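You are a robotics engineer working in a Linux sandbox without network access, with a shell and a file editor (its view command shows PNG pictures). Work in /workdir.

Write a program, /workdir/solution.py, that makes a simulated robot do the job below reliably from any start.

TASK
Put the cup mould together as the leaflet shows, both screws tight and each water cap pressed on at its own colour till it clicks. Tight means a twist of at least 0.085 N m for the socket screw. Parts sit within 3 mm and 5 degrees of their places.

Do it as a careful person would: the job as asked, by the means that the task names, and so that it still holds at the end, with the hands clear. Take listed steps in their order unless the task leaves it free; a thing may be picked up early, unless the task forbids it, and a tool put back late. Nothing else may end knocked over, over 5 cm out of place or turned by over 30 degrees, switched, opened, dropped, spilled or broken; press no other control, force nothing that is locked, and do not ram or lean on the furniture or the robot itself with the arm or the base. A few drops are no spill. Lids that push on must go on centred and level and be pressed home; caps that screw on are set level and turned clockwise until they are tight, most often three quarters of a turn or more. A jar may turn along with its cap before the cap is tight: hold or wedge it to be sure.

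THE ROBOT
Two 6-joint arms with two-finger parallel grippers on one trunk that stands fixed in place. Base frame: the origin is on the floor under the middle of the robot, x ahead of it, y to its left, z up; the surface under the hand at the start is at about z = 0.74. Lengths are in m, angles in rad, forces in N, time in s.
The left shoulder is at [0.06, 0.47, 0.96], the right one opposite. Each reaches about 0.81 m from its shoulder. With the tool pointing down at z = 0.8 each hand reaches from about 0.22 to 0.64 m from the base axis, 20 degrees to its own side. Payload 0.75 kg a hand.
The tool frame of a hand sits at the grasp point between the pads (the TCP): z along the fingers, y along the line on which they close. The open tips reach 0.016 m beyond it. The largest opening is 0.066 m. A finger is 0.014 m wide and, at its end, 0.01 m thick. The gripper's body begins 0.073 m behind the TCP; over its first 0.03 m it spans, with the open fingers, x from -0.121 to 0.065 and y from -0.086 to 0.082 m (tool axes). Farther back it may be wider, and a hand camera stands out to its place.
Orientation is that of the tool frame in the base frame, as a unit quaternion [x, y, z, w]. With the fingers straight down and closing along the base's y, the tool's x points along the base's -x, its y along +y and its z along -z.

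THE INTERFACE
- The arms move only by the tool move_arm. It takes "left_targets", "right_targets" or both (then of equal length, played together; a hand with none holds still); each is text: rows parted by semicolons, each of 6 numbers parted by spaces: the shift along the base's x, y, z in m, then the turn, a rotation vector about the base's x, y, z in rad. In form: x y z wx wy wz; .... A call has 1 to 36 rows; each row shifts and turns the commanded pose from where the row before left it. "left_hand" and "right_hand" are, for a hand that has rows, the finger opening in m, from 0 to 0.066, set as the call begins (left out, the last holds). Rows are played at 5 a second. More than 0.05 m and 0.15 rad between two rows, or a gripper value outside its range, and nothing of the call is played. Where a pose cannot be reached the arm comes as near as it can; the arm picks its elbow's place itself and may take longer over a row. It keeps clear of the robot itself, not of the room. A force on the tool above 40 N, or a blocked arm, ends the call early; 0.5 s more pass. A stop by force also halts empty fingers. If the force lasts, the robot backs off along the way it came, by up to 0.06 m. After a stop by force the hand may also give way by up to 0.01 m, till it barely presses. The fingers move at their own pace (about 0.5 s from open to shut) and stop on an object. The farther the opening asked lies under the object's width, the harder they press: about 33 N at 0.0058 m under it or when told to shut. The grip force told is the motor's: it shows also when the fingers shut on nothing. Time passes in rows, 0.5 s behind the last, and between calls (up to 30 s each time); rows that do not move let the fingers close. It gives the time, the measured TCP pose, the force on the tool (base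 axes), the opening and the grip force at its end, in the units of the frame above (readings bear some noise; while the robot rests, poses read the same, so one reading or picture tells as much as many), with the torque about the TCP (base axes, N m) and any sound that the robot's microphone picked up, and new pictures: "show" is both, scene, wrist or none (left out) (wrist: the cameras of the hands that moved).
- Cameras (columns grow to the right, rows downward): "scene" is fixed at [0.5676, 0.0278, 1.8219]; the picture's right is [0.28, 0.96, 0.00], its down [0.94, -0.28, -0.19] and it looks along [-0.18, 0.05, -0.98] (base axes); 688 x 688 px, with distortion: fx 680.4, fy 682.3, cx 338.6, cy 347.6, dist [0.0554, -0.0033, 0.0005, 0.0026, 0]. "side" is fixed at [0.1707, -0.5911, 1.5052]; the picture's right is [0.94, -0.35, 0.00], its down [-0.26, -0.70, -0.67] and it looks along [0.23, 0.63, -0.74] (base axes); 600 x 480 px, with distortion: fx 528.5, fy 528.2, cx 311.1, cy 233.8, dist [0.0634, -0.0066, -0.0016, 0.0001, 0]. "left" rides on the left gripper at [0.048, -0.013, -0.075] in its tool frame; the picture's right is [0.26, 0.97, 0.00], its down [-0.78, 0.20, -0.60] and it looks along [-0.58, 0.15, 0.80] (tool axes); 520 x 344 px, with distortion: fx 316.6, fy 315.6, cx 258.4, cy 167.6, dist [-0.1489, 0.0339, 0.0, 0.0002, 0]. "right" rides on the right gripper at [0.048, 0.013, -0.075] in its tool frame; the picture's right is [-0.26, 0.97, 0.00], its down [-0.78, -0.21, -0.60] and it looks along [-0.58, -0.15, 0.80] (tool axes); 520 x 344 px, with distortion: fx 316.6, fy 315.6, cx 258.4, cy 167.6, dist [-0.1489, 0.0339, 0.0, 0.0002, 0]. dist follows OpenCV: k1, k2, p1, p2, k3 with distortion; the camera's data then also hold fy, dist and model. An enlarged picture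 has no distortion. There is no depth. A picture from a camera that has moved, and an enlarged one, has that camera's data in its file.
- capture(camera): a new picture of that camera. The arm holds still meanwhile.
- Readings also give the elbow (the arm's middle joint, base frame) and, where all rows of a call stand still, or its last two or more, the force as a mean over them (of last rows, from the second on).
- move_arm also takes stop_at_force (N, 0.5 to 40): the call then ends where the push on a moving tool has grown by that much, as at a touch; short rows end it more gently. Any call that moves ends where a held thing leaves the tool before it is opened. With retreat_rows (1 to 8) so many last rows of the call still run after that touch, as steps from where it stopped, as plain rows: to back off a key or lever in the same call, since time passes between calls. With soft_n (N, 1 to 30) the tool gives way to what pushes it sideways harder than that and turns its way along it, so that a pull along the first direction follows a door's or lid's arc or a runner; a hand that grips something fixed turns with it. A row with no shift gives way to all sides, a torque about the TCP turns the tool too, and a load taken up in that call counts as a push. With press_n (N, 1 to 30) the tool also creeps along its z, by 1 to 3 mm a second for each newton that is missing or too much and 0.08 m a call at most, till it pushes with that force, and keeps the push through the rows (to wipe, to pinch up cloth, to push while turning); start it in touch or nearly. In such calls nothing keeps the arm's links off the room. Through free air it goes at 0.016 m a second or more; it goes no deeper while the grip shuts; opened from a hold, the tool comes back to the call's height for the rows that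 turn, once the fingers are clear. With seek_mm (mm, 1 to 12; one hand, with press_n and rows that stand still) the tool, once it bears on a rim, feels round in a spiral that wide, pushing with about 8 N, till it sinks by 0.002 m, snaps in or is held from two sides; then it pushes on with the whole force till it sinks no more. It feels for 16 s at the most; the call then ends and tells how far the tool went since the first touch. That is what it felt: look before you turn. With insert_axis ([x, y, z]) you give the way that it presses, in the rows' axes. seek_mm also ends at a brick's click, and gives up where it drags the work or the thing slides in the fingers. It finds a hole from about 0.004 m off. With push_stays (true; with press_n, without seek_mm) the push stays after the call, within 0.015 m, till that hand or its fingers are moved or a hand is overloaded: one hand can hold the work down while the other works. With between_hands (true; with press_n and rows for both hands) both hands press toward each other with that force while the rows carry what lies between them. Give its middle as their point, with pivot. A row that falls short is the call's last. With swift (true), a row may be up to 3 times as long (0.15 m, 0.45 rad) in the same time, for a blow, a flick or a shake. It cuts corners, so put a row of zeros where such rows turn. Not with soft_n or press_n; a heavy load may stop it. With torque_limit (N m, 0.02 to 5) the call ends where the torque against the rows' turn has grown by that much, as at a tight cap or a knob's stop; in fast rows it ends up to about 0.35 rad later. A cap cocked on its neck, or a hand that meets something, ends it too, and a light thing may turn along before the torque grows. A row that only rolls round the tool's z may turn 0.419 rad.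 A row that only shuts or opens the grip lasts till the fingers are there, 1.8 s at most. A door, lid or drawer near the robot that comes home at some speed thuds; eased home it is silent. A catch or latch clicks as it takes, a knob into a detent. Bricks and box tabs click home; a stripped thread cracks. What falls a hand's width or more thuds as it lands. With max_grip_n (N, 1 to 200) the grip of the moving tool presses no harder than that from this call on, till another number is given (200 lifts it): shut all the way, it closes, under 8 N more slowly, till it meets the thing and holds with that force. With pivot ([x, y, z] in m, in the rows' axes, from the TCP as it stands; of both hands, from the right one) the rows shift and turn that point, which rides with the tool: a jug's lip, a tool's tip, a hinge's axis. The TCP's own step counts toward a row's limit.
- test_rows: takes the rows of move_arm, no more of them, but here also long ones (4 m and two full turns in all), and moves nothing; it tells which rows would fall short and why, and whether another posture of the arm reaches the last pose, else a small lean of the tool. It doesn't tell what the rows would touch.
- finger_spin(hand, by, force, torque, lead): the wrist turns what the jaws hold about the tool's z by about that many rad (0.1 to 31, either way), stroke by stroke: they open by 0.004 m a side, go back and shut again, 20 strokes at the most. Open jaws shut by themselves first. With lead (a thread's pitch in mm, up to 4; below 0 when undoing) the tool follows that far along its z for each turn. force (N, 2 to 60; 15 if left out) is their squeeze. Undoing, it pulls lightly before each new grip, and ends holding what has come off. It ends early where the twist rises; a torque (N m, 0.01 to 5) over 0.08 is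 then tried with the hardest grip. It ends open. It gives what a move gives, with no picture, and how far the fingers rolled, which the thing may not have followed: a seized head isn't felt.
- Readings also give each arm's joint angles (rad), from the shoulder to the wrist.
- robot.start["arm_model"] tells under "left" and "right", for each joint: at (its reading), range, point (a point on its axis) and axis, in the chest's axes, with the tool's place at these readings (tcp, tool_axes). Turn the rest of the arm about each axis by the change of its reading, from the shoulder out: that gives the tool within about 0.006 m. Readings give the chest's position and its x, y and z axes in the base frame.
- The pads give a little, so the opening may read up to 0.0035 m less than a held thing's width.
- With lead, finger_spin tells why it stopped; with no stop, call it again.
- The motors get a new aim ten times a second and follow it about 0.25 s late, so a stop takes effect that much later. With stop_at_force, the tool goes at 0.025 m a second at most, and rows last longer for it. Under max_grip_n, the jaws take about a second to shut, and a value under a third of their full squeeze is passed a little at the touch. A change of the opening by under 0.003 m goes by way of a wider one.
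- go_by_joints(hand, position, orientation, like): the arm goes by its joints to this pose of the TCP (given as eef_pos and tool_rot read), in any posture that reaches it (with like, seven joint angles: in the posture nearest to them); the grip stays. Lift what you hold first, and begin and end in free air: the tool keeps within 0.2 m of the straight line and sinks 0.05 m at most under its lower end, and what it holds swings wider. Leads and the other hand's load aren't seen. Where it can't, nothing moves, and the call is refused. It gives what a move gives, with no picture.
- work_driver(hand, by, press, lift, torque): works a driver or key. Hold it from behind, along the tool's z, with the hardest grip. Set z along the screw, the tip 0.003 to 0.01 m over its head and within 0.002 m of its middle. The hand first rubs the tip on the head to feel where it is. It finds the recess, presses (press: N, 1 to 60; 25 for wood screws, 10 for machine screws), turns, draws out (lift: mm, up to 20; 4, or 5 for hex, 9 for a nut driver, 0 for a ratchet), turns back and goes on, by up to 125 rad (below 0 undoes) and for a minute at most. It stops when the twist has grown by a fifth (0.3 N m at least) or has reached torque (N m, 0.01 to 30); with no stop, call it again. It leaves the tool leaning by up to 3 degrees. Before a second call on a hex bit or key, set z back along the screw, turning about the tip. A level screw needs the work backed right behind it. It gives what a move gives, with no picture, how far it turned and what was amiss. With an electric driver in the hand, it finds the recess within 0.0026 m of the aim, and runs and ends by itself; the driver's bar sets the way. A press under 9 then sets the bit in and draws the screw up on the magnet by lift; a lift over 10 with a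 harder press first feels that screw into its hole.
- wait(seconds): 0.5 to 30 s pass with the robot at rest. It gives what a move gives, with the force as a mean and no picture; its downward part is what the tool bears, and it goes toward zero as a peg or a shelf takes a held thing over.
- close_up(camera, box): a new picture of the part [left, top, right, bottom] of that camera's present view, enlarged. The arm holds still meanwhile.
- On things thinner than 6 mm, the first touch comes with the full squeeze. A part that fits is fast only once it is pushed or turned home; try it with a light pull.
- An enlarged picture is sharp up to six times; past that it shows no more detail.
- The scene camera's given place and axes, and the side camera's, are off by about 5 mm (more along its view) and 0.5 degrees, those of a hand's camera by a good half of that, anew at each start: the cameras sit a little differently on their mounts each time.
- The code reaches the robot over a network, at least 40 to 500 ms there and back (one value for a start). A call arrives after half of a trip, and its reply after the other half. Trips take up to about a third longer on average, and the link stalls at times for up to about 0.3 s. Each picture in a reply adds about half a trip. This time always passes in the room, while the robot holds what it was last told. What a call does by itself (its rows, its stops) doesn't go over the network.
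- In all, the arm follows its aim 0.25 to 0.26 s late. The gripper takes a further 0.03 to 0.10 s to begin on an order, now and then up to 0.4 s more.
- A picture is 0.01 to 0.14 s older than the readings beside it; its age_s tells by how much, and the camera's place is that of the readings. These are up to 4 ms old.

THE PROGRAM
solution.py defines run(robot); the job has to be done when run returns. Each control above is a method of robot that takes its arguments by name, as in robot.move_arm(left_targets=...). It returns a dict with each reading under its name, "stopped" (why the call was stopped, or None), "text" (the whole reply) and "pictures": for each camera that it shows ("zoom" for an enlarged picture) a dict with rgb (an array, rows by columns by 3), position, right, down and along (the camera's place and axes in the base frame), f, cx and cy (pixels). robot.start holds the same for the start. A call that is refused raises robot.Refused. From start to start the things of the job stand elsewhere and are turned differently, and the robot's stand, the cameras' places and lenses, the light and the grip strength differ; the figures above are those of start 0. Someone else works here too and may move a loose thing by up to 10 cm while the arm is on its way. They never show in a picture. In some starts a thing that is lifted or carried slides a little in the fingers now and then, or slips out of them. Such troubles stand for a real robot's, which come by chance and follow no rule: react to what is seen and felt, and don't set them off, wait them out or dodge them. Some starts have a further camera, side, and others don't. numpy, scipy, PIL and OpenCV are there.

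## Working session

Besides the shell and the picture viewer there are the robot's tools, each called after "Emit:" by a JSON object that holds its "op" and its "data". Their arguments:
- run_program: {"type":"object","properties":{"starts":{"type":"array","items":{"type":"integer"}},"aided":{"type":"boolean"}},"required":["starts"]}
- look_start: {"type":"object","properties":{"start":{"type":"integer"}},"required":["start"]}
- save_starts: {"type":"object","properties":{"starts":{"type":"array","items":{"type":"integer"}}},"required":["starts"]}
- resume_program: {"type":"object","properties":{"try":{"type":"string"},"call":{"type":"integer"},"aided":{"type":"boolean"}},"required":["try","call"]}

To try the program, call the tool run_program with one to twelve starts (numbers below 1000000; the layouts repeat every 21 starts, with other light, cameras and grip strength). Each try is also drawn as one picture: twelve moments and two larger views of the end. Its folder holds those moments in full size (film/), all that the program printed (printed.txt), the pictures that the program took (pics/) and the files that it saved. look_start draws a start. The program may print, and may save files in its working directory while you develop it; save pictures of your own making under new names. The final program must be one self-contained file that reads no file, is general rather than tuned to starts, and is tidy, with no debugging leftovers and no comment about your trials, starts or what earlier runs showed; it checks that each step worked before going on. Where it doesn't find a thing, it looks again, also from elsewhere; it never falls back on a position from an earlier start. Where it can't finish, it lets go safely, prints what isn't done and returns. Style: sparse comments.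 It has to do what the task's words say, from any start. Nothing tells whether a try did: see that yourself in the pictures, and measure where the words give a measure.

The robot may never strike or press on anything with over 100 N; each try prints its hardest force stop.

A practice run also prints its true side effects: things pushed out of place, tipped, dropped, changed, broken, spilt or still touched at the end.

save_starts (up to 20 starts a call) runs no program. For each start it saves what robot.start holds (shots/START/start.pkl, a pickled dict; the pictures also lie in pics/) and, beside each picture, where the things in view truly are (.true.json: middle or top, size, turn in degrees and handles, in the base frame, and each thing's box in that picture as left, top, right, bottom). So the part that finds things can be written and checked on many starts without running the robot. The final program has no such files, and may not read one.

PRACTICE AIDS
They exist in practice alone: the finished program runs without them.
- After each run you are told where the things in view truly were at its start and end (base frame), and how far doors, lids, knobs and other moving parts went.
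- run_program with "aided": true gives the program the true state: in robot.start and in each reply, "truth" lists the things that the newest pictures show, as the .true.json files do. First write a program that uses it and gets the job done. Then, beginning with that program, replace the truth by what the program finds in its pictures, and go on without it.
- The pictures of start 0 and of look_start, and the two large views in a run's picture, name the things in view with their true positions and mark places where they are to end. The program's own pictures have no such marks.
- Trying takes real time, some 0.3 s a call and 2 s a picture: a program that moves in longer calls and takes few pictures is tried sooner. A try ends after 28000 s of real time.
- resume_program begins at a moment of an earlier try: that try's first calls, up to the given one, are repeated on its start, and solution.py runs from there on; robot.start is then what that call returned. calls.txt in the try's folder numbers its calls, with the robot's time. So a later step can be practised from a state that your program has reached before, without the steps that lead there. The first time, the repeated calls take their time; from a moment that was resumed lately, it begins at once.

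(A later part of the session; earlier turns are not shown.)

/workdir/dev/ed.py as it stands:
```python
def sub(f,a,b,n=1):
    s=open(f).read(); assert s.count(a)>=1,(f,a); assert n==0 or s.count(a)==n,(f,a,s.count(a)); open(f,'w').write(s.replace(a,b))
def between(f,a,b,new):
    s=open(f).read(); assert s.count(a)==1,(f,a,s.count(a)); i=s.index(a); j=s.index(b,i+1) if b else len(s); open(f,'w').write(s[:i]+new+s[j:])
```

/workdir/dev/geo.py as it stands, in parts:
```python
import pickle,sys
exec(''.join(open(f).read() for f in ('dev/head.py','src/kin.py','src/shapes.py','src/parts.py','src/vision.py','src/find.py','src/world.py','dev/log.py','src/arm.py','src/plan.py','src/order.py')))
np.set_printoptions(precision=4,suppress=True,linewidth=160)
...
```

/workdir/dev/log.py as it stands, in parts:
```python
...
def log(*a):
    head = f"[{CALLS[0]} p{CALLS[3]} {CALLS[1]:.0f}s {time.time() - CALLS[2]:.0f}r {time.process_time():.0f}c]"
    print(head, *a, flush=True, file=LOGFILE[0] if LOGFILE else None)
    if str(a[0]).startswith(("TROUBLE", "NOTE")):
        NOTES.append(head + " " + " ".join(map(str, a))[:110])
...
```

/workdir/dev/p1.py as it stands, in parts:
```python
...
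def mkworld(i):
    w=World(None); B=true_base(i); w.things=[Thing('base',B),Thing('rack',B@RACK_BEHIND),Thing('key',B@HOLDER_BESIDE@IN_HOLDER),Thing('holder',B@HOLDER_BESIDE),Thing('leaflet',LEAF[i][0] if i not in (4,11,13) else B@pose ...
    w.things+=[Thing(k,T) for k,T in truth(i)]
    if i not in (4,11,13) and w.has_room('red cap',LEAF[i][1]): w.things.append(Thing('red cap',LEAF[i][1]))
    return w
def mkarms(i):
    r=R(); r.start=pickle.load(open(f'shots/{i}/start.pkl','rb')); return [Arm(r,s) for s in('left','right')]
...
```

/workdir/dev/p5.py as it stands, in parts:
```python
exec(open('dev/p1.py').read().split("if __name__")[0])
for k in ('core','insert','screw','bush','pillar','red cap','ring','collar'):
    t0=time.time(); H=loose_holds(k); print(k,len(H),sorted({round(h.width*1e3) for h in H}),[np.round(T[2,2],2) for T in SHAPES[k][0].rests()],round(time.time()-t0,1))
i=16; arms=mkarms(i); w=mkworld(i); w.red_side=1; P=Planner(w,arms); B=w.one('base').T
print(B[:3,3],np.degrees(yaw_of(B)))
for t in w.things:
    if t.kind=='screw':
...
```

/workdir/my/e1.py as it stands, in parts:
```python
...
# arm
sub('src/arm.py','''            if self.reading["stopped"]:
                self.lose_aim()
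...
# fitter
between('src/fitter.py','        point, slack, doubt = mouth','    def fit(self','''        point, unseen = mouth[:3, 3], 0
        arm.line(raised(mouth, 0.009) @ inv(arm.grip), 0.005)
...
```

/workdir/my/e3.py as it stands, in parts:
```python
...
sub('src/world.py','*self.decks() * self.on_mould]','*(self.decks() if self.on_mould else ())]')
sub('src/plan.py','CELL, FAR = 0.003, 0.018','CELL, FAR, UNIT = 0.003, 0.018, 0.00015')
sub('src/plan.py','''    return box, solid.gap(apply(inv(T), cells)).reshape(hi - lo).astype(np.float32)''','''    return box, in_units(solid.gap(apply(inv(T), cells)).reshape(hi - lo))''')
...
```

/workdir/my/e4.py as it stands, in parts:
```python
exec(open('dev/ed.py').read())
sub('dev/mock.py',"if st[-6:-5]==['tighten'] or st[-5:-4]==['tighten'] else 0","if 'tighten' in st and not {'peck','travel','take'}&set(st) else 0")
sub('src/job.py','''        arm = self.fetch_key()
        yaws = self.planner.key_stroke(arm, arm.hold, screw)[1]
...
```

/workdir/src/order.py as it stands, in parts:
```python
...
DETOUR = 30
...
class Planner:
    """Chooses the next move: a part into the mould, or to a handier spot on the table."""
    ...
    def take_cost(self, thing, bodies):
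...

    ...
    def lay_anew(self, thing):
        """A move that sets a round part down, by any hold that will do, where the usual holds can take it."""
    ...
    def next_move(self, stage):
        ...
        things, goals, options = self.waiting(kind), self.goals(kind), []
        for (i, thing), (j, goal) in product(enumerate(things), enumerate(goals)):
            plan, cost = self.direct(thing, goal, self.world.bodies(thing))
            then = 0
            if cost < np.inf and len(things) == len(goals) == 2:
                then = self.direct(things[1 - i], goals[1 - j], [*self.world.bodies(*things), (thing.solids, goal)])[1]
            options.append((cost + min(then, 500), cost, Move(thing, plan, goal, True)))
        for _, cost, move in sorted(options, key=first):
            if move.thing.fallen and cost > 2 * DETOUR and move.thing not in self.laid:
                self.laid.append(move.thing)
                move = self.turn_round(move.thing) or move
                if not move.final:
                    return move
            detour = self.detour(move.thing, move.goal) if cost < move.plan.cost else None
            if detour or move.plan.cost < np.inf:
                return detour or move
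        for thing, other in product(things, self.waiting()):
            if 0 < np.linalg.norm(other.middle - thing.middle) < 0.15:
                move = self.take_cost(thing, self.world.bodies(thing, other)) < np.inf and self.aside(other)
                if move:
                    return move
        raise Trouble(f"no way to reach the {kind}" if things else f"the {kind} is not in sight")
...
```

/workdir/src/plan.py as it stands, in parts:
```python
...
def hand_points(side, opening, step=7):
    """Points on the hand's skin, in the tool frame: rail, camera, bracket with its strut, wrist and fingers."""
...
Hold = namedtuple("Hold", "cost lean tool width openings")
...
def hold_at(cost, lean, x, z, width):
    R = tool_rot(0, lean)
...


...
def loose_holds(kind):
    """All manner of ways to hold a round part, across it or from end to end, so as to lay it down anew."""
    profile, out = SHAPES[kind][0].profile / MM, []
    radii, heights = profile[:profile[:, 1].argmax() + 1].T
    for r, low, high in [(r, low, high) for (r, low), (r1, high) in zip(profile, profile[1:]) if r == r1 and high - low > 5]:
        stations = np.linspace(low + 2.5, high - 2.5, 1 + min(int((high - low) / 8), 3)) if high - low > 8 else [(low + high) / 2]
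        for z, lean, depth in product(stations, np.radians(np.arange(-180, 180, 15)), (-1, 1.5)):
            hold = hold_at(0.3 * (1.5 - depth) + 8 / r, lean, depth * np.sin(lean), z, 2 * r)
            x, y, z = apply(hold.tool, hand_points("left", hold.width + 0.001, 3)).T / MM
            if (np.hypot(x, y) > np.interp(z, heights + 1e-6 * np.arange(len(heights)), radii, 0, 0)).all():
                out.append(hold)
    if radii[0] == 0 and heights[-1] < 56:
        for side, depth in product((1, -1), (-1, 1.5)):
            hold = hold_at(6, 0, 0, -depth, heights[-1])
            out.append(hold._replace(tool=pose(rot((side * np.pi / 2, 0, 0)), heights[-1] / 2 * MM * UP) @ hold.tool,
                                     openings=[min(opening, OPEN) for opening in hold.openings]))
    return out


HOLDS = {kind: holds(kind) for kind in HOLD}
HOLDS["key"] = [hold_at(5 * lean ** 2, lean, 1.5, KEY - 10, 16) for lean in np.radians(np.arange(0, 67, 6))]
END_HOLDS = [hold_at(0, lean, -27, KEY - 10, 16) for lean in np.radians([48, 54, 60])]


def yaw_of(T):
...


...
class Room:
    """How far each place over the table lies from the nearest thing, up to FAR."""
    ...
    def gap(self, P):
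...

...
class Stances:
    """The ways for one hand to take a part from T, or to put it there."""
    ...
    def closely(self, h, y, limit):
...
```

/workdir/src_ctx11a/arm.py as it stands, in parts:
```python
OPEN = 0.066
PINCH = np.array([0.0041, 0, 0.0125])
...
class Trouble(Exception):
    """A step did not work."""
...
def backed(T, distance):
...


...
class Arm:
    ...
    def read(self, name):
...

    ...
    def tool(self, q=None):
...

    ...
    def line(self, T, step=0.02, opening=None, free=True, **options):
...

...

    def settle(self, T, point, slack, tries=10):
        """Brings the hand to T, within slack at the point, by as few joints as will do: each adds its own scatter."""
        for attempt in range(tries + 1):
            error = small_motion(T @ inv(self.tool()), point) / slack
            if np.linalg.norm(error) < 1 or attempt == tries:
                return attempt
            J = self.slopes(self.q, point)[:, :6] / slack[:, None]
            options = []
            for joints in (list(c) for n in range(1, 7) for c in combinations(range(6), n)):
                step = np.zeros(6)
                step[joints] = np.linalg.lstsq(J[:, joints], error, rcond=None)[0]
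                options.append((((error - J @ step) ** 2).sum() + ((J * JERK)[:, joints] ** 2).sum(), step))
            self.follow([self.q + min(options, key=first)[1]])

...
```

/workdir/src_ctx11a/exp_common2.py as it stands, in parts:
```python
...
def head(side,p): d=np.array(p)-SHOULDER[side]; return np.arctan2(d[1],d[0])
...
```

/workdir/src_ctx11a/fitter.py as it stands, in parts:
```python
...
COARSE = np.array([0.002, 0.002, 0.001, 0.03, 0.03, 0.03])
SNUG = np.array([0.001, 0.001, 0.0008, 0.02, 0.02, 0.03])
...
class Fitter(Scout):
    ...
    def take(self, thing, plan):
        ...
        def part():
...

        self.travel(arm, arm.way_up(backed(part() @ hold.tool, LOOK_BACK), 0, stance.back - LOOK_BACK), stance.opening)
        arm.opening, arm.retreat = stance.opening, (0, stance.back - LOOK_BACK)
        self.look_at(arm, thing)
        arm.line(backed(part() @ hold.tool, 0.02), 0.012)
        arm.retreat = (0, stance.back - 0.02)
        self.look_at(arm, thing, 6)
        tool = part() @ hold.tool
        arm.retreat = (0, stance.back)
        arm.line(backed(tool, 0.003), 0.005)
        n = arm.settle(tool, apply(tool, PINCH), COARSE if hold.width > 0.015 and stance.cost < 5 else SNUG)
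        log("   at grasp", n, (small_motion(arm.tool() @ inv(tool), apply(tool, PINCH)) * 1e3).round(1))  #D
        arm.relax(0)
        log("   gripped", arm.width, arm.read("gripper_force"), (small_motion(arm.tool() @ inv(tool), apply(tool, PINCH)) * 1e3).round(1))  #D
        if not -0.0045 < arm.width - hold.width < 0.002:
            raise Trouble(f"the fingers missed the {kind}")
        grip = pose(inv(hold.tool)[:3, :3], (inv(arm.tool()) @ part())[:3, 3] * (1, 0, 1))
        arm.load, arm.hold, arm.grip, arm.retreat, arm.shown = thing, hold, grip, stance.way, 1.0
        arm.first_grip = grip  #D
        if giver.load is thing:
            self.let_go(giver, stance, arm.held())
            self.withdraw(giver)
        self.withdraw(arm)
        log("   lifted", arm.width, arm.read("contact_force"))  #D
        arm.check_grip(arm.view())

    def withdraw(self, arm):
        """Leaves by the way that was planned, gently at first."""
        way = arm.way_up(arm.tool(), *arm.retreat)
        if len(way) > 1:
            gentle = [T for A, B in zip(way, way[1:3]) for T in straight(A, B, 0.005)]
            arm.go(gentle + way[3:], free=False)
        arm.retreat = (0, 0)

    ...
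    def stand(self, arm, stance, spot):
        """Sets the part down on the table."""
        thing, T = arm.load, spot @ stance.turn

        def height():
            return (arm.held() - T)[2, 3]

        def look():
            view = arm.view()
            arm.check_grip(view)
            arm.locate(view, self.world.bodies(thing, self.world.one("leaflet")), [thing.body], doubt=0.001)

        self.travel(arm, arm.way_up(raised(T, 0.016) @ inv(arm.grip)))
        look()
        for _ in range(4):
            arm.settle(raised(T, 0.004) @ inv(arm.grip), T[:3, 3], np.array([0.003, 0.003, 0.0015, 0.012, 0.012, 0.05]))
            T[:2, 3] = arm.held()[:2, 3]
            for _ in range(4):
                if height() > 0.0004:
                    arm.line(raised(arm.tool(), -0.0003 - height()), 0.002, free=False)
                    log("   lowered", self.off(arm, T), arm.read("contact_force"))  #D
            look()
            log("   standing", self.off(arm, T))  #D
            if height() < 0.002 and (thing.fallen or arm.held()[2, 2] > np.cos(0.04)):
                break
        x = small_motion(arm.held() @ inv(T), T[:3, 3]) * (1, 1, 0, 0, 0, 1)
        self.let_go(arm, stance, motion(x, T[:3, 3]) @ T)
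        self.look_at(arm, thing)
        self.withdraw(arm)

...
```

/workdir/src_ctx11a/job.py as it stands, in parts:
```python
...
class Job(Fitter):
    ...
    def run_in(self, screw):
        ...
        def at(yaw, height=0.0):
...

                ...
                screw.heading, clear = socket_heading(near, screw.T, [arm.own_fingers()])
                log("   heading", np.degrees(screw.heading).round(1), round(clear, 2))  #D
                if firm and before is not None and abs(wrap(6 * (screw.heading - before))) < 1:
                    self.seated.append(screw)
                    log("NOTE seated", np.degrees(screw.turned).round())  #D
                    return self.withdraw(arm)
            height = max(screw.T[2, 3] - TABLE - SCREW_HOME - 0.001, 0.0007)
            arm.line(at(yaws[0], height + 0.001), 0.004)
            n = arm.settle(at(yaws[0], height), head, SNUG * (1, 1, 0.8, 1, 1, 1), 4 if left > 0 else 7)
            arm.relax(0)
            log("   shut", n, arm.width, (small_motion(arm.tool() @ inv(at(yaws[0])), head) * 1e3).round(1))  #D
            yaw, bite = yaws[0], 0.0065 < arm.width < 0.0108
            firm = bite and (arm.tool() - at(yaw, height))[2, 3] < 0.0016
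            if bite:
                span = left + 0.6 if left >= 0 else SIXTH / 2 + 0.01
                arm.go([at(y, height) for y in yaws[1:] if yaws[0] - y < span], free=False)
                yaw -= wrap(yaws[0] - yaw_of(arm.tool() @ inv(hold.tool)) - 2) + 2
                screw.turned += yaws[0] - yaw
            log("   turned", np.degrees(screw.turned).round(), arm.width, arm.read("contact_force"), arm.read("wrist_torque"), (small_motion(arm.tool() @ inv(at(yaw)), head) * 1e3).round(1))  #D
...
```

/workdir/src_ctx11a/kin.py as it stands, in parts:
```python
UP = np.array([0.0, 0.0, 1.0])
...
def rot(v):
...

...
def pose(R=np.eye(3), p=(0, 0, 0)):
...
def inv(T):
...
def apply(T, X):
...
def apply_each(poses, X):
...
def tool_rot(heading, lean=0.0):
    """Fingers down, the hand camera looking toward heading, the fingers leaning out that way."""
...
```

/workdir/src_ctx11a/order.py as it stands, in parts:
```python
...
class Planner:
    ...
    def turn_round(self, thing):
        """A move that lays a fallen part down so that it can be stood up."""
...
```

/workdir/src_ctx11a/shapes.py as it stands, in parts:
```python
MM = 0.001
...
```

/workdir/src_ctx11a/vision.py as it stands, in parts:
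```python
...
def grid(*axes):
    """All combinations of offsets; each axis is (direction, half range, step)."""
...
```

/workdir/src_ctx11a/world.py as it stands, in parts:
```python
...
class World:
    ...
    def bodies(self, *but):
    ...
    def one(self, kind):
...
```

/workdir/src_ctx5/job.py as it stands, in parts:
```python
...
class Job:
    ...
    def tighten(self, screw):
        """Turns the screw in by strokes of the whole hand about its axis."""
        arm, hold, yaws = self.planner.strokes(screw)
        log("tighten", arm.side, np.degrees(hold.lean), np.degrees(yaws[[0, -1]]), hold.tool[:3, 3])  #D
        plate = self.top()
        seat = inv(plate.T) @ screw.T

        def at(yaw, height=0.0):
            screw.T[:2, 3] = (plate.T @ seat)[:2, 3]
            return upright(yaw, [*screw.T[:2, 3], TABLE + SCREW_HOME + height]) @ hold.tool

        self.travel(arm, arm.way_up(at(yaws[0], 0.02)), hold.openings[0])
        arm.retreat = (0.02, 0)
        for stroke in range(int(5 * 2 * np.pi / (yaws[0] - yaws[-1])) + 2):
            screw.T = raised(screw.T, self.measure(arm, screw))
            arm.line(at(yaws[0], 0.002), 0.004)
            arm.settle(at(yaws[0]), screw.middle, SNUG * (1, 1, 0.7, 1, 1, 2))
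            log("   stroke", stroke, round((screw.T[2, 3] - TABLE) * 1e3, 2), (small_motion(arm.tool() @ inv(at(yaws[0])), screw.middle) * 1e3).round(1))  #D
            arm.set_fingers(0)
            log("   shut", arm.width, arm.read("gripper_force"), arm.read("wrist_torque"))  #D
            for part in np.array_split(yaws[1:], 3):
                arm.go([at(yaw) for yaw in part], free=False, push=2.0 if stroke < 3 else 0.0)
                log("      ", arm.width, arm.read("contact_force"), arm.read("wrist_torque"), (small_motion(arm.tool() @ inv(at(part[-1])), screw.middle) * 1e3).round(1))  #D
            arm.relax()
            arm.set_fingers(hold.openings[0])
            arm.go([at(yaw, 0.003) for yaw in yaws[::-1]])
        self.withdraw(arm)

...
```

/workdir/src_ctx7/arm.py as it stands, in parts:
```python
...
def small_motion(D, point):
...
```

```bash
cd /workdir; export OMP_NUM_THREADS=1 OPENBLAS_NUM_THREADS=1; cat > dev/s13.py <<'EOF'
exec(open('dev/geo.py').read())
import glob
for run in ('022_start7','021_start5','021_start4'):
    L=pickle.load(open(f'runs/{run}/log.pkl','rb'))[0]
    k=0
    while k<len(L):
        n=0
        while k+n<len(L) and L[k+n][8]==1 and L[k+n][1]: n+=1
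        if n>=10:
            print(run,k,L[k][0],L[k][2].round(2))
            for e in L[k-1:k+n]:
                side,free,start,last,way,command,q,band,_=e
                print('   want',((last-start)*1e3).round(1),'miss',((q-last)*1e3).round(1),'lead',((command-last)*1e3).round(1)[:3],'band',(band*1e3).round(1)[:3])
        k+=max(n,1)
EOF
python3 dev/s13.py | cut -c1-170 | head -64
```

```text
022_start7 147 left [-0.72  0.91  1.1  -0.07  0.59  0.09]
   want [  2.2  59.6 -66.5  -4.6   2.1   5.8] miss [-2.2 -1.6  8.5 -4.4 -6.1  3.2] lead [ 1.2 13.9 -5.9] band [ 1.2 13.9  5.9]
   want [  0.    0.   12.3  10.8 -33.  -13.1] miss [ 0.   5.   0.7 -0.8  0.  -4.9] lead [ 2.  14.8  6.4] band [ 1.4 13.9  6.4]
   want [  0.    0.  -15.8   5.   19.1   0. ] miss [ 0.   0.   9.8  1.  -7.1  0. ] lead [ 2.   9.8 -6.4] band [ 1.4 13.9  6.4]
   want [ 0.   0.  -8.8 -2.3  5.7  2.2] miss [ 0.   0.   5.8  2.3  0.3 -2.2] lead [ 2.   9.7 -7. ] band [ 1.4 13.9  7. ]
   want [  0.    0.    0.   -4.2 -13.3   3.6] miss [ 0.   0.  -4.   0.2 -0.7  1.4] lead [  2.    9.7 -11.5] band [ 1.4 13.9  7.2]
   want [ 0.   0.   0.   1.4  8.5 -2.4] miss [ 0.   0.  -3.   0.6  3.5  4.4] lead [ 2.   9.7 -7.5] band [ 1.4 13.9  7.2]
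   want [ 0.   0.   0.   0.   3.9 -4.6] miss [ 0.   0.  -4.   7.   5.1 -9.4] lead [ 2.   9.7 -4.5] band [ 1.4 13.9  7.2]
   want [ 0.   0.   0.  -6.1  4.   8.6] miss [ 0.   0.  -1.  -0.9  8.   3.4] lead [ 2.   9.8 -0.5] band [ 1.4 13.9  7.2]
   want [  0.    0.    7.   -1.5 -20.7  -1.3] miss [ 0.   2.  -7.   3.5 -2.3 -5.7] lead [2.  9.8 7.2] band [ 1.4 13.9  7.2]
   want [ 0.   0.   0.  -1.5 11.1  4. ] miss [ 0.   0.   8.  -4.5 -7.1  5. ] lead [ 2.   7.8 12.1] band [ 1.4 13.9  7.7]
   want [ 0.   0.  -7.4  4.   6.6 -4.5] miss [  0.    0.  -11.6  -2.   10.4   4.5] lead [ 2.   7.8 -7.7] band [ 1.4 13.9  7.7]
022_start7 377 right [ 0.7   1.1   0.72 -0.24  1.11  0.71]
   want [ -6.4  43.6 -32.6  -2.5  -9.6   5.8] miss [ 1.4  4.4 -3.4  1.5  0.6  0.2] lead [-1.9 15.2 -7.2] band [ 1.9 15.2  7.2]
   want [ -8.    0.    0.   17.9  -4.6 -16.5] miss [ 1.   1.  -6.  -7.9  4.6  5.5] lead [-1.9 12.5 -5. ] band [ 1.9 15.1  7. ]
   want [  4.6   0.    9.9 -11.7  -8.9   9.8] miss [-0.6  0.   8.1  2.7 -7.1  4.2] lead [ 1.9 11.5  7. ] band [ 1.9 15.1  7. ]
   want [ 0.   0.  -9.   0.   8.1 -6.3] miss [  0.    0.  -12.    0.    9.9  -3.7] lead [ 2.2 11.5 -6.2] band [ 2.  15.1  6.2]
   want [ 0.   0.  11.7  0.  -9.9  2.5] miss [ 0.   0.   5.3  0.  -4.1 -2.5] lead [ 2.2 11.5  5.3] band [ 2.  15.1  5.3]
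   want [  6.2   0.    0.  -22.    0.   17.5] miss [-3.2  2.   4.   5.   0.  -7.5] lead [ 2.  11.5  1.3] band [ 2.  15.1  4.9]
   want [  0.    0.  -13.2   7.4   7.7   0. ] miss [  4.    0.  -11.8   2.6   8.3   9. ] lead [ 3.2  9.5 -4.9] band [ 2.1 15.1  4.9]
   want [-4.7  0.  12.7  0.  -8.5 -7.9] miss [  2.7   2.  -12.7   0.    4.5  -4.1] lead [-2.1  9.5  4.1] band [ 2.1 15.1  4.1]
   want [-4.8  0.   6.9  7.1  0.  -4. ] miss [ 0.8  0.   0.1 -1.1 -7.   2. ] lead [-2.3  7.6  5. ] band [ 2.3 15.1  5. ]
   want [ 0.   0.   0.   0.   7.2 -1.6] miss [ 0.   0.  16.   0.  -9.2 -2.4] lead [-2.7  7.6  4.9] band [ 2.3 15.1  5. ]
   want [  0.    0.  -15.1  -2.4   7.5   4.9] miss [-1.   0.  10.1 -1.6 -3.5  2.1] lead [-2.7  7.5 -5. ] band [ 2.3 15.1  5. ]
022_start7 709 left [-1.24  0.97  1.01 -0.02  0.99  0.07]
   want [  5.2  30.9  -1.6  -3.9 -37.7   8.1] miss [-3.2  0.1 -7.4  3.9  7.7  0.9] lead [ 1.9 13.5 -4.8] band [ 1.9 13.5  4.8]
   want [  3.1   0.   19.3  -4.6 -27.4   0. ] miss [ -1.1   2.  -17.3  -4.4  13.4   5. ] lead [ 2.2 13.5  4.2] band [ 2.2 13.5  4.2]
   want [ 0.   0.  12.1  8.4 -7.9 -8.9] miss [  0.    0.  -12.1  -8.4   7.9   6.9] lead [ 2.8 11.6  6.4] band [ 2.3 13.5  6.4]
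   want [ 0.   0.  12.1  8.5 -7.9 -6.9] miss [  0.    0.  -11.1 -10.5   7.9   6.9] lead [ 2.8 11.6  7.4] band [ 2.3 13.5  7.4]
   want [ 0.   0.  11.2 10.6 -8.1 -7. ] miss [  0.    0.  -11.2 -10.6   8.1   5. ] lead [ 2.8 11.7  8.1] band [ 2.3 13.5  8.1]
   want [ 0.   0.  11.2 10.7 -8.1 -5. ] miss [  0.    0.  -11.2 -10.7   7.1   5. ] lead [ 2.8 11.7  8.7] band [ 2.3 13.5  8.7]
   want [ 0.   0.  11.1 10.8 -6.9 -5.1] miss [  0.    0.  -11.1 -10.8   6.9   5.1] lead [ 2.8 11.8  9.1] band [ 2.3 13.5  9.1]
   want [ 0.   0.  11.1 10.8 -6.9 -5.1] miss [  0.    0.  -11.1 -10.8   6.9   5.1] lead [ 2.8 11.8  9.4] band [ 2.3 13.5  9.4]
   want [ 0.   0.  11.1 10.8 -6.9 -5.1] miss [  0.    0.  -11.1 -10.8   6.9   5.1] lead [ 2.8 11.9  9.7] band [ 2.3 13.5  9.7]
   want [ 0.   0.  11.1 10.8 -6.9 -5.1] miss [  0.    0.  -11.1 -11.8   6.9   5.1] lead [ 2.8 11.9  9.9] band [ 2.3 13.5  9.9]
   want [ 0.   0.  11.1 11.8 -6.9 -5.1] miss [  0.    0.   -9.1 -10.8   4.9   4.1] lead [ 2.8 12.  10. ] band [ 2.3 13.5 10. ]
021_start5 122 left [-0.36  0.99  0.84 -0.06  1.01  0.05]
   want [  0.   49.8 -39.4   1.5  -6.3   2.7] miss [ 0.   1.2 -0.6  3.5 -1.7 -2.7] lead [ 1.9 15.  -6.7] band [ 1.8 15.   6.7]
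   want [  0.    0.    9.9  -5.1 -15.    4.7] miss [ 0.   3.  -2.9  5.1  9.  -3.7] lead [ 1.9 14.2  6.7] band [ 1.8 14.9  6.7]
   want [ 0.   0.   0.  -5.3 -9.5  3.7] miss [ 0.   0.   4.   0.3  2.5 -3.7] lead [ 1.9 11.2  8.7] band [ 1.8 14.9  6.9]
   want [ 0.   0.  -7.6  0.   4.2  2.3] miss [  0.    4.  -10.4  -7.    6.8   4.7] lead [ 1.9 11.2 -6.9] band [ 1.8 14.9  6.9]
   want [ 0.   0.   0.   7.8  4.1 -4.3] miss [ 0.   0.  -1.  -3.8 -4.1 -2.7] lead [1.9 7.2 0.8] band [ 1.8 14.9  6.3]
   want [0.  0.  0.  4.2 6.3 2.1] miss [ 0.   0.  -4.  -1.2  7.7  1.9] lead [1.9 7.2 1.8] band [ 1.8 14.9  6.3]
   want [  0.    0.    7.1   0.  -13.2   0. ] miss [ 0.   2.  -3.1  2.   6.2  0. ] lead [1.9 7.2 6.3] band [ 1.8 14.9  6.3]
   want [ 0.   0.   0.  -1.9 -4.3  0. ] miss [ 0.   0.   0.  -5.1  0.3  2. ] lead [1.9 5.2 8.6] band [ 1.8 14.9  6.5]
   want [ 0.   0.   0.   5.4  0.  -1.7] miss [ 0.   0.   0.  -5.4 -1.   1.7] lead [1.9 5.2 8.6] band [ 1.8 14.9  6.5]
   want [ 0.   0.   0.   5.4  0.  -3.2] miss [ 0.   0.   1.  -3.4 -2.  -0.8] lead [1.9 5.2 8.6] band [ 1.8 14.9  6.5]
   want [0.  0.  0.  3.6 0.  0. ] miss [ 0.   0.   2.  -3.6  0.   0. ] lead [1.9 5.2 7.6] band [ 1.8 14.9  6.5]
021_start5 345 left [-0.78  1.15  0.67 -0.06  0.78  0.03]
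   want [  -1.1   76.4 -101.5    5.5   27.3   -7.6] miss [ 1.1 -3.4  3.5 -5.5 -3.3  2.6] lead [-1.8 12.1 -5.7] band [ 1.8 12.1  5.7]
   want [  0.    0.   17.6  -1.2 -28.5   5.9] miss [  0.    6.  -11.6   3.2  11.5  -5.9] lead [-2.1 14.   5.9] band [ 1.8 12.2  5.9]
   want [ 0.   0.   0.  -1.8 -4.3  4. ] miss [ 0.   0.   0.   1.8  4.3 -4. ] lead [-2.1  8.  13.5] band [ 1.8 12.2  7.3]
   want [ 0.   0.   0.  -1.8 -4.3  4. ] miss [-2.   1.  10.   1.8 -9.7  3. ] lead [-2.1  8.  13.5] band [ 1.8 12.2  7.3]
   want [  0.    0.  -15.2   8.2  16.9 -14.7] miss [  0.    4.  -19.8   3.8  14.1  -1.3] lead [-0.1  6.9 -7.3] band [ 1.8 12.2  7.3]
   want [ 0.   0.  10.2 -4.7 -4.1  2.5] miss [ 0.   3.   7.8  4.7 -9.9 -2.5] lead [-0.1  3.   5.8] band [ 1.8 12.2  5.8]
   want [  0.    0.  -14.5  -4.1  15.9   1.1] miss [ 0.  -3.  -3.5  4.1  7.1 -3.1] lead [-0.1 -0.  -5.1] band [ 1.8 12.2  5.1]
   want [  0.    0.   10.7  -5.5 -13.7   5.2] miss [  0.    3.    7.3 -10.5  -5.3   8.8] lead [-0.1  3.   4.8] band [ 1.8 12.2  4.8]
   want [  0.    0.  -14.1  11.7  10.5 -10.5] miss [ 0.  -1.   7.1  1.3 -1.5 -3.5] lead [-0.1 -0.  -4.2] band [ 1.8 12.2  4.2]
   want [ 0.   0.  -4.7 -2.   0.   4.2] miss [ 0.   0.   2.7  3.   1.  -5.2] lead [-0.1  0.9 -4.7] band [ 1.8 12.2  4.7]
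   want [ 0.   0.   0.  -3.2 -6.8  5.7] miss [ 0.   0.   7.   0.2 -3.2  2.3] lead [-0.1  0.9 -6.9] band [ 1.8 12.2  4.8]
021_start4 37 left [-0.62  1.11  0.83 -0.04  0.5   0.11]
   want [   0.    78.9 -113.4    7.7   33.7   -7.6] miss [ 0.   0.1 -0.6 -9.7  1.3  7.6] lead [ 1.6 11.3 -6.4] band [ 1.8 11.3  6.4]
   want [  0.    0.   17.    6.7 -38.   -2.5] miss [  0.    1.   -5.   10.3   1.  -11.5] lead [ 1.6 11.2  6.4] band [ 1.8 11.3  6.4]
   want [  0.    0.    0.  -14.8   8.1  15.3] miss [ 0.   0.  13.  -0.2 -3.1  5.7] lead [ 1.6 10.2  9.6] band [ 1.8 11.3  7.2]
```

```bash
cd /workdir; export OMP_NUM_THREADS=1 OPENBLAS_NUM_THREADS=1; cat > /tmp/e2.py <<'EOF'
exec(open('dev/ed.py').read())
f='src/plan.py'
sub(f,'''                                     openings=[min(opening, OPEN) for opening in hold.openings]))
    return out
''','''                                     openings=[min(opening, OPEN) for opening in hold.openings]))
    if kind == "screw":
        # Close behind a wall, the very corners of the pads can still nip its head.
        for lean, tilt, corner in product(np.radians(np.arange(12, 55, 6)), (-0.35, 0, 0.35), (0.0085, 0.01)):
            R = rot((tilt, 0, 0)) @ tool_rot(0, lean)
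            out.append(Hold(5000 * corner - 30, lean, pose(R, 0.0208 * UP - R @ (corner, 0, 0.014)), 0.0105, [0.019, 0.016]))
    return out
''')
f='src/arm.py'
sub(f,'''            if np.linalg.norm(error) < 1 or attempt == tries:
                return attempt
''','''            if np.linalg.norm(error) < 1 or attempt == tries:
                return np.linalg.norm(error) < 1
''')
sub(f,'def settle(self, T, point, slack, tries=10):','def settle(self, T, point, slack, tries):')
f='src/fitter.py'
sub(f,'''        arm.line(backed(tool, 0.003), 0.005)
        n = arm.settle(tool, apply(tool, PINCH), COARSE if hold.width > 0.015 and stance.cost < 5 else SNUG)
        log("   at grasp", n, (small''','''        self.close_in(arm, tool, COARSE if hold.width > 0.015 and stance.cost < 5 else SNUG)
        log("   at grasp", (small''')
sub(f,'''        grip = pose(inv(hold.tool)[:3, :3], (inv(arm.tool()) @ part())[:3, 3] * (1, 0, 1))
''','''        grip = inv(hold.tool)
        grip[[0, 2], 3] = (inv(arm.tool()) @ part())[[0, 2], 3]
''')
sub(f,'''    def withdraw(self, arm):''','''    def close_in(self, arm, tool, slack):
        """Brings the open fingers round a part; in a tight place they come down where there is most room."""
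        pinch, P = apply(tool, PINCH), hand_points(arm.side, arm.opening, 4)
        P = apply_each(np.array([tool, backed(tool, 0.006)]), P[P[:, 2] > -0.02]).reshape(-1, 3)
        shifts = grid((tool[:3, 0], 0.0041, 0.001), (tool[:3, 1], 0.0021, 0.001))
        room = gap(P + shifts[:, None], self.world.bodies(), 0.004).min(1)
        beside = pose(p=shifts[(room - 0.2 * np.linalg.norm(shifts, axis=1)).argmax()]) @ tool
        log("   room", round(room[len(room) // 2] * 1e3, 1), round(room.max() * 1e3, 1), ((beside - tool)[:3, 3] * 1e3).round(1))  #D
        for attempt in range(3):
            if attempt or room[len(room) // 2] < 0.0035:
                arm.line(backed(beside, 0.014), 0.005, free=not attempt)
                arm.settle(backed(beside, 0.014), pinch, SNUG * (1, 1, 2, 1, 1, 1), 5)
            arm.line(backed(beside, 0.003), 0.005)
            if any(arm.settle(tool, pinch, widen * slack, 4) for widen in (1, 1.5, 2 + 0.7 * attempt)):
                return
            log("NOTE not settled", (small_motion(arm.tool() @ inv(tool), pinch) * 1e3).round(1))  #D
        raise Trouble("the fingers do not get round the part")

    def withdraw(self, arm):''')
sub(f,'np.array([0.003, 0.003, 0.0015, 0.012, 0.012, 0.05]))','np.array([0.003, 0.003, 0.0015, 0.012, 0.012, 0.05]), 8)')
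f='src/job.py'
sub(f,'            n = arm.settle(at(','            arm.settle(at(')
sub(f,'log("   shut", n, arm.width','log("   shut", arm.width')
f='src/order.py'
sub(f,'''            if move.thing.fallen and cost > 2 * DETOUR and move.thing not in self.laid:
                self.laid.append(move.thing)
                move = self.turn_round(move.thing) or move
                if not move.final:
                    return move
''','''            if move.thing.round and cost > (2 if move.thing.fallen else 4) * DETOUR and move.thing not in self.laid:
                self.laid.append(move.thing)
                move = self.lay_anew(move.thing) or move
                if not move.final:
                    return move
''')
EOF
python3 /tmp/e2.py; grep -n "settle(" src/*.py; timeout 500 python3 dev/p5.py | tail -5
```

```text
src/arm.py:224:    def settle(self, T, point, slack, tries):
src/fitter.py:57:                arm.settle(backed(beside, 0.014), pinch, SNUG * (1, 1, 2, 1, 1, 1), 5)
src/fitter.py:59:            if any(arm.settle(tool, pinch, widen * slack, 4) for widen in (1, 1.5, 2 + 0.7 * attempt)):
src/fitter.py:98:            arm.settle(raised(T, 0.004) @ inv(arm.grip), T[:3, 3], np.array([0.003, 0.003, 0.0015, 0.012, 0.012, 0.05]), 8)
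src/fitter.py:118:            arm.settle(pose(p=height * arm.slant(point)) @ mouth @ inv(arm.grip), point, slack, tries)
src/job.py:45:            arm.settle(at(yaws[0], height), head, SNUG * (1, 1, 0.8, 1, 1, 1), 4 if left > 0 else 7)
None 0.43548107147216797
[0.553 0.037 0.74 ] [-0.007  0.093  0.   ] 1.5654156297260378
(np.float64(3.087635225696122), 'left', np.float64(29.999999999999996), np.float64(0.01), np.float64(0.01832847538142236), array([[0.  , 0.52],
       [0.  , 0.38],
       [1.  , 0.74]])) 0.7825565338134766
```

```bash
cd /workdir; export OMP_NUM_THREADS=1 OPENBLAS_NUM_THREADS=1; cat > dev/p7.py <<'EOF'
exec(open('dev/p1.py').read().split("if __name__")[0])
i=16; arms=mkarms(i); w=mkworld(i); w.red_side=1; P=Planner(w,arms)
t=[t for t in w.things if t.kind=='screw'][0]
for bodies in (w.bodies(t),[w.one('base').body,w.one('rack').body]):
  room=Room(bodies); H=loose_holds('screw')[-48:]; S=Stances(room,arms[0],'screw',t.T,True,H)
  out=[]
  for h,hold in enumerate(H):
    for y in np.flatnonzero(S.costs[h]<np.inf):
        Pn=apply(S.tools[h,y],hand_points('left',0.016)); g=room.gap(Pn); ge=gap(Pn,bodies)
        out.append((round(ge.min()*1e3,1),round(g.min()*1e3,1),h,round(np.degrees(hold.lean)),y,round(S.costs[h,y],1),S.bounds[h,y],(Pn[g.argmin()]).round(3).tolist()))
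  for o in sorted(out,reverse=True)[:6]: print(o, S.closely(o[2],o[4],1e9)[0])
  print()
EOF
timeout 500 python3 dev/p7.py
```

```text
(np.float64(-0.7), np.float64(-0.8), 33, 42, np.int64(9), np.float64(0.9), np.float64(10.015342149556016), [0.61, 0.011, 0.764]) inf
(np.float64(-1.1), np.float64(-0.6), 39, 48, np.int64(10), np.float64(0.7), np.float64(23.705807516603574), [0.609, 0.01, 0.765]) inf
(np.float64(-1.1), np.float64(-1.1), 39, 48, np.int64(9), np.float64(1.2), np.float64(24.129006124045187), [0.61, 0.011, 0.763]) inf
(np.float64(-1.7), np.float64(-1.3), 45, 54, np.int64(10), np.float64(1.0), np.float64(inf), [0.608, 0.01, 0.764]) inf
(np.float64(-1.7), np.float64(-1.4), 24, 36, np.int64(11), np.float64(5.4), np.float64(inf), [0.594, 0.133, 0.809]) inf
(np.float64(-1.7), np.float64(-1.6), 45, 54, np.int64(9), np.float64(2.2), np.float64(inf), [0.607, 0.011, 0.764]) inf

(np.float64(1.9), np.float64(1.9), 25, 36, np.int64(9), np.float64(5.4), np.float64(7.9702975845611785), [0.613, 0.017, 0.767]) 13.529817022280543
(np.float64(0.9), np.float64(1.5), 31, 42, np.int64(8), np.float64(5.6), np.float64(9.001718694729744), [0.612, 0.013, 0.766]) 18.992992822443178
(np.float64(0.6), np.float64(1.2), 24, 36, np.int64(9), np.float64(5.4), np.float64(9.807149123581869), [0.612, 0.017, 0.766]) 21.513954842951243
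(np.float64(0.6), np.float64(1.1), 25, 36, np.int64(10), np.float64(5.3), np.float64(10.264160979036511), [0.611, 0.047, 0.767]) 23.83805089603144
(np.float64(0.4), np.float64(1.2), 31, 42, np.int64(9), np.float64(6.7), np.float64(16.6874190203849), [0.611, 0.05, 0.766]) 21.56746091133862
(np.float64(0.1), np.float64(0.9), 31, 42, np.int64(7), np.float64(5.2), np.float64(12.147190400565629), [0.611, 0.014, 0.766]) 28.239273122412392
```

```bash
cd /workdir; export OMP_NUM_THREADS=1 OPENBLAS_NUM_THREADS=1; (timeout 500 python3 dev/p1.py 16 15 9 0 1 2 3 4 5 6 > my/p1a.txt 2>&1 &) ; timeout 500 python3 dev/p1.py 7 8 10 11 12 13 14 17 18 19 | cut -c1-420; sleep 20; cut -c1-420 my/p1a.txt
```

```text
7 [ 0.41 -0.02] insert:l22/1/9 insert:r0/0/9 red cap:l50/2/9 48
[0 p0 0s 49r 38c]    time for ring {1: inf, 0: 35}
[0 p0 0s 55r 43c]    time for screw {7: inf, 6: inf, 5: inf, 4: 39, 3: 38, 2: 34, 1: 34, 0: 34}
8 [0.51 0.03] ring:l29/4/1@0[-17.  81.]->[  70. -150.] screw:l36/2/1@0[33. 71.]->[ -30. -110.] insert:l22/1/9 insert:r22/0/10 35
10 [ 0.46 -0.12] stripper:l50/4/6 insert:r0/0/9 insert:r0/0/9 21
11 [0.46 0.08] insert:l41/1/10 insert:l0/0/9 screw:r54/7/8(0.005, 0.06) 35
12 [ 0.46 -0.02] insert:r22/0/9 insert:r8/0/9 28
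13 [0.51 0.13] insert:l8/0/9 insert:l22/0/9 17
14 [ 0.46 -0.02] insert:r22/2/9 insert:l15/0/9 22
17 [0.46 0.03] core:r41/5/5 insert:l15/0/9 insert:l41/0/10 bush:r29/4/7 26
18 [0.51 0.13] insert:r46/1/10 insert:l22/1/9 screw:l29/14/1 25
19 [0.46 0.03] insert:r29/1/9 insert:r15/0/9 28
[0 p0 0s 4r 5c]    time for screw {7: inf, 6: inf, 5: inf, 4: inf, 3: inf, 2: inf, 1: inf, 0: inf}
16 [0.46 0.03] insert:l8/0/9 insert:r15/1/9 screw:l36/22/6@7[  8. 158.]->[-430.   40.] 42
[0 p0 0s 44r 34c]    time for runner {6: 31, 5: 61, 4: 61, 3: 61, 2: 61, 1: 61, 0: 61}
15 [ 0.46 -0.02] insert:r8/0/9 insert:r22/0/9 runner:l15/0/1@6[-339.  211.]->[-380.  140.]WEB bush:r36/1/8 33
[0 p0 0s 76r 62c]    time for stripper {3: 32, 2: 62, 1: 62, 0: 62}
9 [0.46 0.03] FAIL no way to reach the core [182. 195.] stripper:l0/1/1@3[-292. -186.]->[-150. -140.]WEB insert:r15/0/9 insert:l8/0/9 screw:r36/3/7 bush:l41/1/8 29
[0 p0 0s 108r 94c]    time for screw {7: inf, 6: inf, 5: inf, 4: 41, 3: 41, 2: 41, 1: 41, 0: 41}
0 [0.46 0.03] core:r46/3/6 screw:l29/6/1@4[-19. 118.]->[-210.   60.] insert:r15/0/9 insert:l8/0/9 29
1 [ 0.46 -0.02] insert:l22/0/9 insert:l29/1/9 32
2 [ 0.41 -0.07] insert:l36/0/9 insert:r0/0/9 26
3 [ 0.46 -0.02] ring:r54/9/6(0.005, 0.06) insert:r15/0/10 insert:r8/0/9 23
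4 [ 0.46 -0.02] core:l41/16/6 insert:r8/0/9 insert:l15/0/9 28
[0 p0 0s 243r 220c]    time for runner {6: 31, 5: 61, 4: 61, 3: 61, 2: 61, 1: 61, 0: 61}
5 [0.51 0.18] insert:r22/0/0@5[424.  58.]->[ 120. -110.] insert:l0/0/9 insert:l41/0/10 runner:l22/0/1@6[-338.  193.]->[-300.   90.]WEB 31
6 [0.46 0.08] insert:l8/0/9 insert:l0/0/9 22
```

```bash
cd /workdir; export OMP_NUM_THREADS=1 OPENBLAS_NUM_THREADS=1; ls runs | grep -E "start(9|30)$"; grep -h "^\[.*\] core" runs/*_start9/log.txt | cut -c1-200; cat > dev/p8.py <<'EOF'
exec(open('dev/p1.py').read().split("if __name__")[0])
i=9; arms=mkarms(i); w=mkworld(i); w.red_side=1; P=Planner(w,arms)
for t in w.things: print(t.kind,t.T[:3,3],round(np.degrees(yaw_of(t.T))))
for t in w.things:
    if t.kind=='core':
        print(t.T[:3,3],P.take_cost(t,w.bodies(t)),[(u.kind,round(P.take_cost(t,w.bodies(t,u)),1)) for u in w.things if u is not t and (np.linalg.norm(u.T[:3,3]-t.T[:3,3])<0.2 or u.kind=='leaflet')])
        m=P.lay_anew(t); print(m and m.plan)
EOF
timeout 500 python3 dev/p8.py
```

```text
004_start9
005_start9
006_start9
007_start9
base [0.46 0.03 0.74] -90
rack [0.597 0.03  0.74 ] -90
key [ 0.595 -0.21   0.744] -90
holder [ 0.595 -0.21   0.74 ] -90
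leaflet [ 0.726 -0.066  0.74 ] -86
stripper [0.274 0.322 0.74 ] -91
cavity [0.489 0.255 0.74 ] -90
runner [0.506 0.412 0.74 ] -169
pillar [0.597 0.13  0.744] -90
core [ 0.655 -0.152  0.74 ] -140
ring [ 0.544 -0.068  0.74 ] 150
insert [ 0.414 -0.253  0.74 ] -169
pillar [0.597 0.085 0.744] -90
core [ 0.504 -0.137  0.74 ] 92
ring [ 0.378 -0.061  0.74 ] 53
insert [ 0.31  -0.037  0.74 ] 73
bush [ 0.391 -0.164  0.74 ] -53
collar [ 0.531 -0.284  0.74 ] 88
screw [ 0.656 -0.076  0.74 ] -54
screw [ 0.485 -0.189  0.74 ] 89
blue cap [0.394 0.23  0.74 ] 126
red cap [0.324 0.072 0.74 ] 0
[ 0.655 -0.152  0.74 ] inf [('rack', inf), ('key', np.float64(1.9)), ('holder', inf), ('leaflet', inf), ('ring', inf), ('core', inf), ('collar', inf), ('screw', inf), ('screw', inf)]
None
[ 0.504 -0.137  0.74 ] 0.28934628486512465 [('base', np.float64(0.3)), ('rack', np.float64(0.3)), ('key', np.float64(0.3)), ('holder', np.float64(0.3)), ('leaflet', np.float64(0.3)), ('core', np.float64(0.3)), ('ring', np.float64(0.3)), ('insert', np.float64(0.3)), ('ring', np.float64(0.3)), ('bush', np.float64(0.3)), ('collar', np.float64(0.3)), ('screw', np.float64(0.3)), ('screw', np.float64(0.3))]
Plan(cost=np.float64(0.6368018752787984), arm=<__main__.Arm object at 0x7fbb05fa8a50>, hold=Hold(cost=np.float64(0.5333333333333333), lean=np.float64(0.0), tool=array([[-1.    ,  0.    ,  0.    ,  0.0041],
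       [ 0.    ,  1.    ,  0.    ,  0.    ],
       [-0.    ,  0.    , -1.    ,  0.035 ],
       [ 0.    ,  0.    ,  0.    ,  1.    ]]), width=np.float64(0.03), openings=[np.float64(0.044), np.float64(0.039), np.float64(0.036000000000000004)]), take=Stance(cost=np.float64(0.005568859962595277), turn=array([[ 0.4695,  0.8829,  0.    ,  0.    ],
       [-0.8829,  0.4695,  0.    ,  0.    ],
       [ 0.    ,  0.    ,  1.    ,  0.    ],
       [ 0.    ,  0.    ,  0.    ,  1.    ]]), opening=np.float64(0.044), back=0.055, way=(np.float64(0.03400000000000003), 0.0)), put=Stance(cost=np.float64(0.06526645465524653), turn=array([[ 0.6088, -0.7934,  0.    ,  0.    ],
       [ 0.7934,  0.6088,  0.    ,  0.    ],
       [ 0.    ,  0.    ,  1.    ,  0.    ],
       [ 0.    ,  0.    ,  0.    ,  1.    ]]), opening=np.float64(0.044), back=0.055, way=(np.float64(0.035499999999999976), 0.0)))grep: runs/*_start9/log.txt: No such file or directory
```

View /workdir/shots/9/pics/000_scene.png

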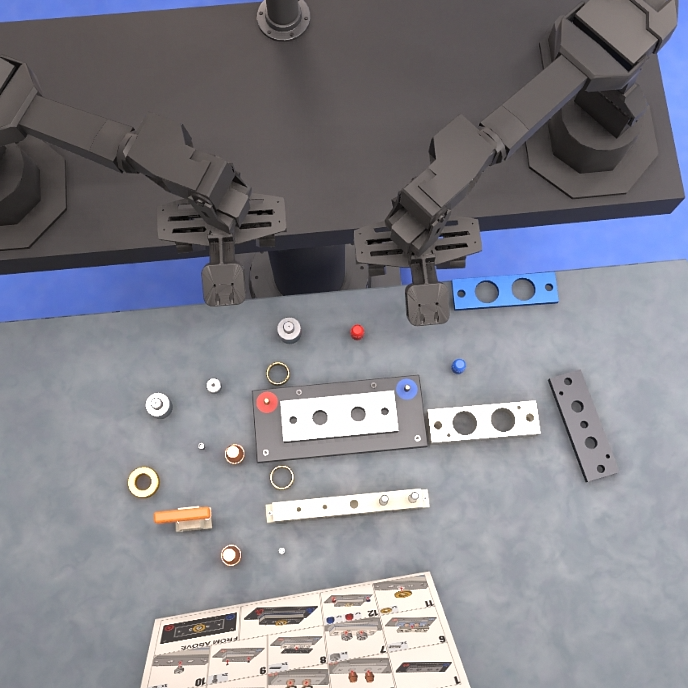

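```bash
cd /workdir; export OMP_NUM_THREADS=1 OPENBLAS_NUM_THREADS=1; ls -d src_*; for v in src_ctx9 src_ctx10; do sed "s#'src/#'$v/#g" dev/geo.py > /tmp/geo_$v.py; sed "s#dev/geo.py#/tmp/geo_$v.py#" dev/p1.py > /tmp/p1.py; timeout 200 python3 /tmp/p1.py 9 | cut -c1-300; done; python3 - <<'EOF'
import json
for x in json.load(open('shots/9/pics/000_scene.true.json')):
    print({k:v for k,v in x.items() if k not in('box',)}) if any(s in x['name'] for s in('key','hold','leaf','core')) else 0
EOF
```

```text
src_ctx10
src_ctx11a
src_ctx4
src_ctx5
src_ctx6
src_ctx7
src_ctx8
src_ctx9
9 [0.46 0.03] FAIL no way to reach the core [182. 195.] insert:r15/0/9 screw:r36/3/7 bush:l41/1/8 20
9 [0.46 0.03] FAIL no way to reach the core [182. 195.] insert:r15/0/9 insert:l8/0/9 screw:r36/3/7 bush:l41/1/8 16Traceback (most recent call last):
  File "<stdin>", line 3, in <module>
  File "<stdin>", line 3, in <genexpr>
TypeError: string indices must be integers, not 'str'
```

```bash
cd /workdir; export OMP_NUM_THREADS=1 OPENBLAS_NUM_THREADS=1; cat > /tmp/e3.py <<'EOF'
exec(open('dev/ed.py').read())
f='src/plan.py'
between(f,'    radii, heights = profile[','    if radii[0] == 0','''    radii, heights = profile[:profile[:, 1].argmax() + 1].T
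    radius = partial(np.interp, xp=heights + 1e-6 * np.arange(len(heights)), fp=radii, left=0, right=0)
    for low, high, taper in zip(heights, heights[1:], np.abs(np.diff(radii))):
        if high - low > 5 + 4 * taper:
            stations = np.linspace(low + 2.5, high - 2.5, min(int((high - low) / 8) + 1, 4)) if high - low > 8 else [(low + high) / 2]
            for z, lean, depth in product(stations, np.radians(np.arange(-180, 180, 12)), (-1, 1.5)):
                hold = hold_at(0.3 * (1.5 - depth) + 8 / radius(z) + taper, lean, depth * np.sin(lean), z, 2 * radius(z))
                P = apply(hold.tool, hand_points("left", hold.width + 0.0015, 3)) / MM
                if (np.hypot(*P[:, :2].T) > radius(P[:, 2])).all():
                    out.append(hold)
''')
EOF
python3 /tmp/e3.py; timeout 500 python3 dev/p8.py | tail -32 | cut -c1-300 | head -14;  timeout 200 python3 dev/p1.py 9 | cut -c1-400; python3 -c "
import json; j=json.load(open('shots/9/pics/000_scene.true.json')); print([x for x in j[list(j)[0]] if 'key' in str(x)] if isinstance(j,dict) else 0, list(j))" | cut -c1-1200
```

```text
pillar [0.597 0.085 0.744] -90
core [ 0.504 -0.137  0.74 ] 92
ring [ 0.378 -0.061  0.74 ] 53
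insert [ 0.31  -0.037  0.74 ] 73
bush [ 0.391 -0.164  0.74 ] -53
collar [ 0.531 -0.284  0.74 ] 88
screw [ 0.656 -0.076  0.74 ] -54
screw [ 0.485 -0.189  0.74 ] 89
blue cap [0.394 0.23  0.74 ] 126
red cap [0.324 0.072 0.74 ] 0
[ 0.655 -0.152  0.74 ] inf [('rack', inf), ('key', np.float64(1.9)), ('holder', inf), ('leaflet', inf), ('ring', inf), ('core', inf), ('collar', inf), ('screw', inf), ('screw', inf)]
Plan(cost=np.float64(8.127010170617346), arm=<__main__.Arm object at 0x7fa16eeaca50>, hold=Hold(cost=np.float64(3.9166123135524065), lean=np.float64(0.4188790204786391), tool=array([[-0.9135,  0.    ,  0.4067, -0.0007],
       [ 0.    ,  1.    ,  0.    ,  0.    ],
       [-0.4067,  0.    , -0.9135,  0.0626],
[0 p0 0s 1r 1c]    time for stripper {3: 32, 2: 62, 1: 62, 0: 62}
9 [0.46 0.03] core:r24/3/1@0[182. 195.]->[ 150. -100.] stripper:l0/1/1@3[-292. -186.]->[-150. -140.]WEB insert:r15/0/9 insert:l8/0/9 screw:r36/3/7 bush:l41/1/8 36Traceback (most recent call last):
  File "<string>", line 2, in <module>
    import json; j=json.load(open('shots/9/pics/000_scene.true.json')); print([x for x in j[list(j)[0]] if 'key' in str(x)] if isinstance(j,dict) else 0, list(j))
                                                                                          ~^^^^^^^^^^^^
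TypeError: 'float' object is not iterable
```

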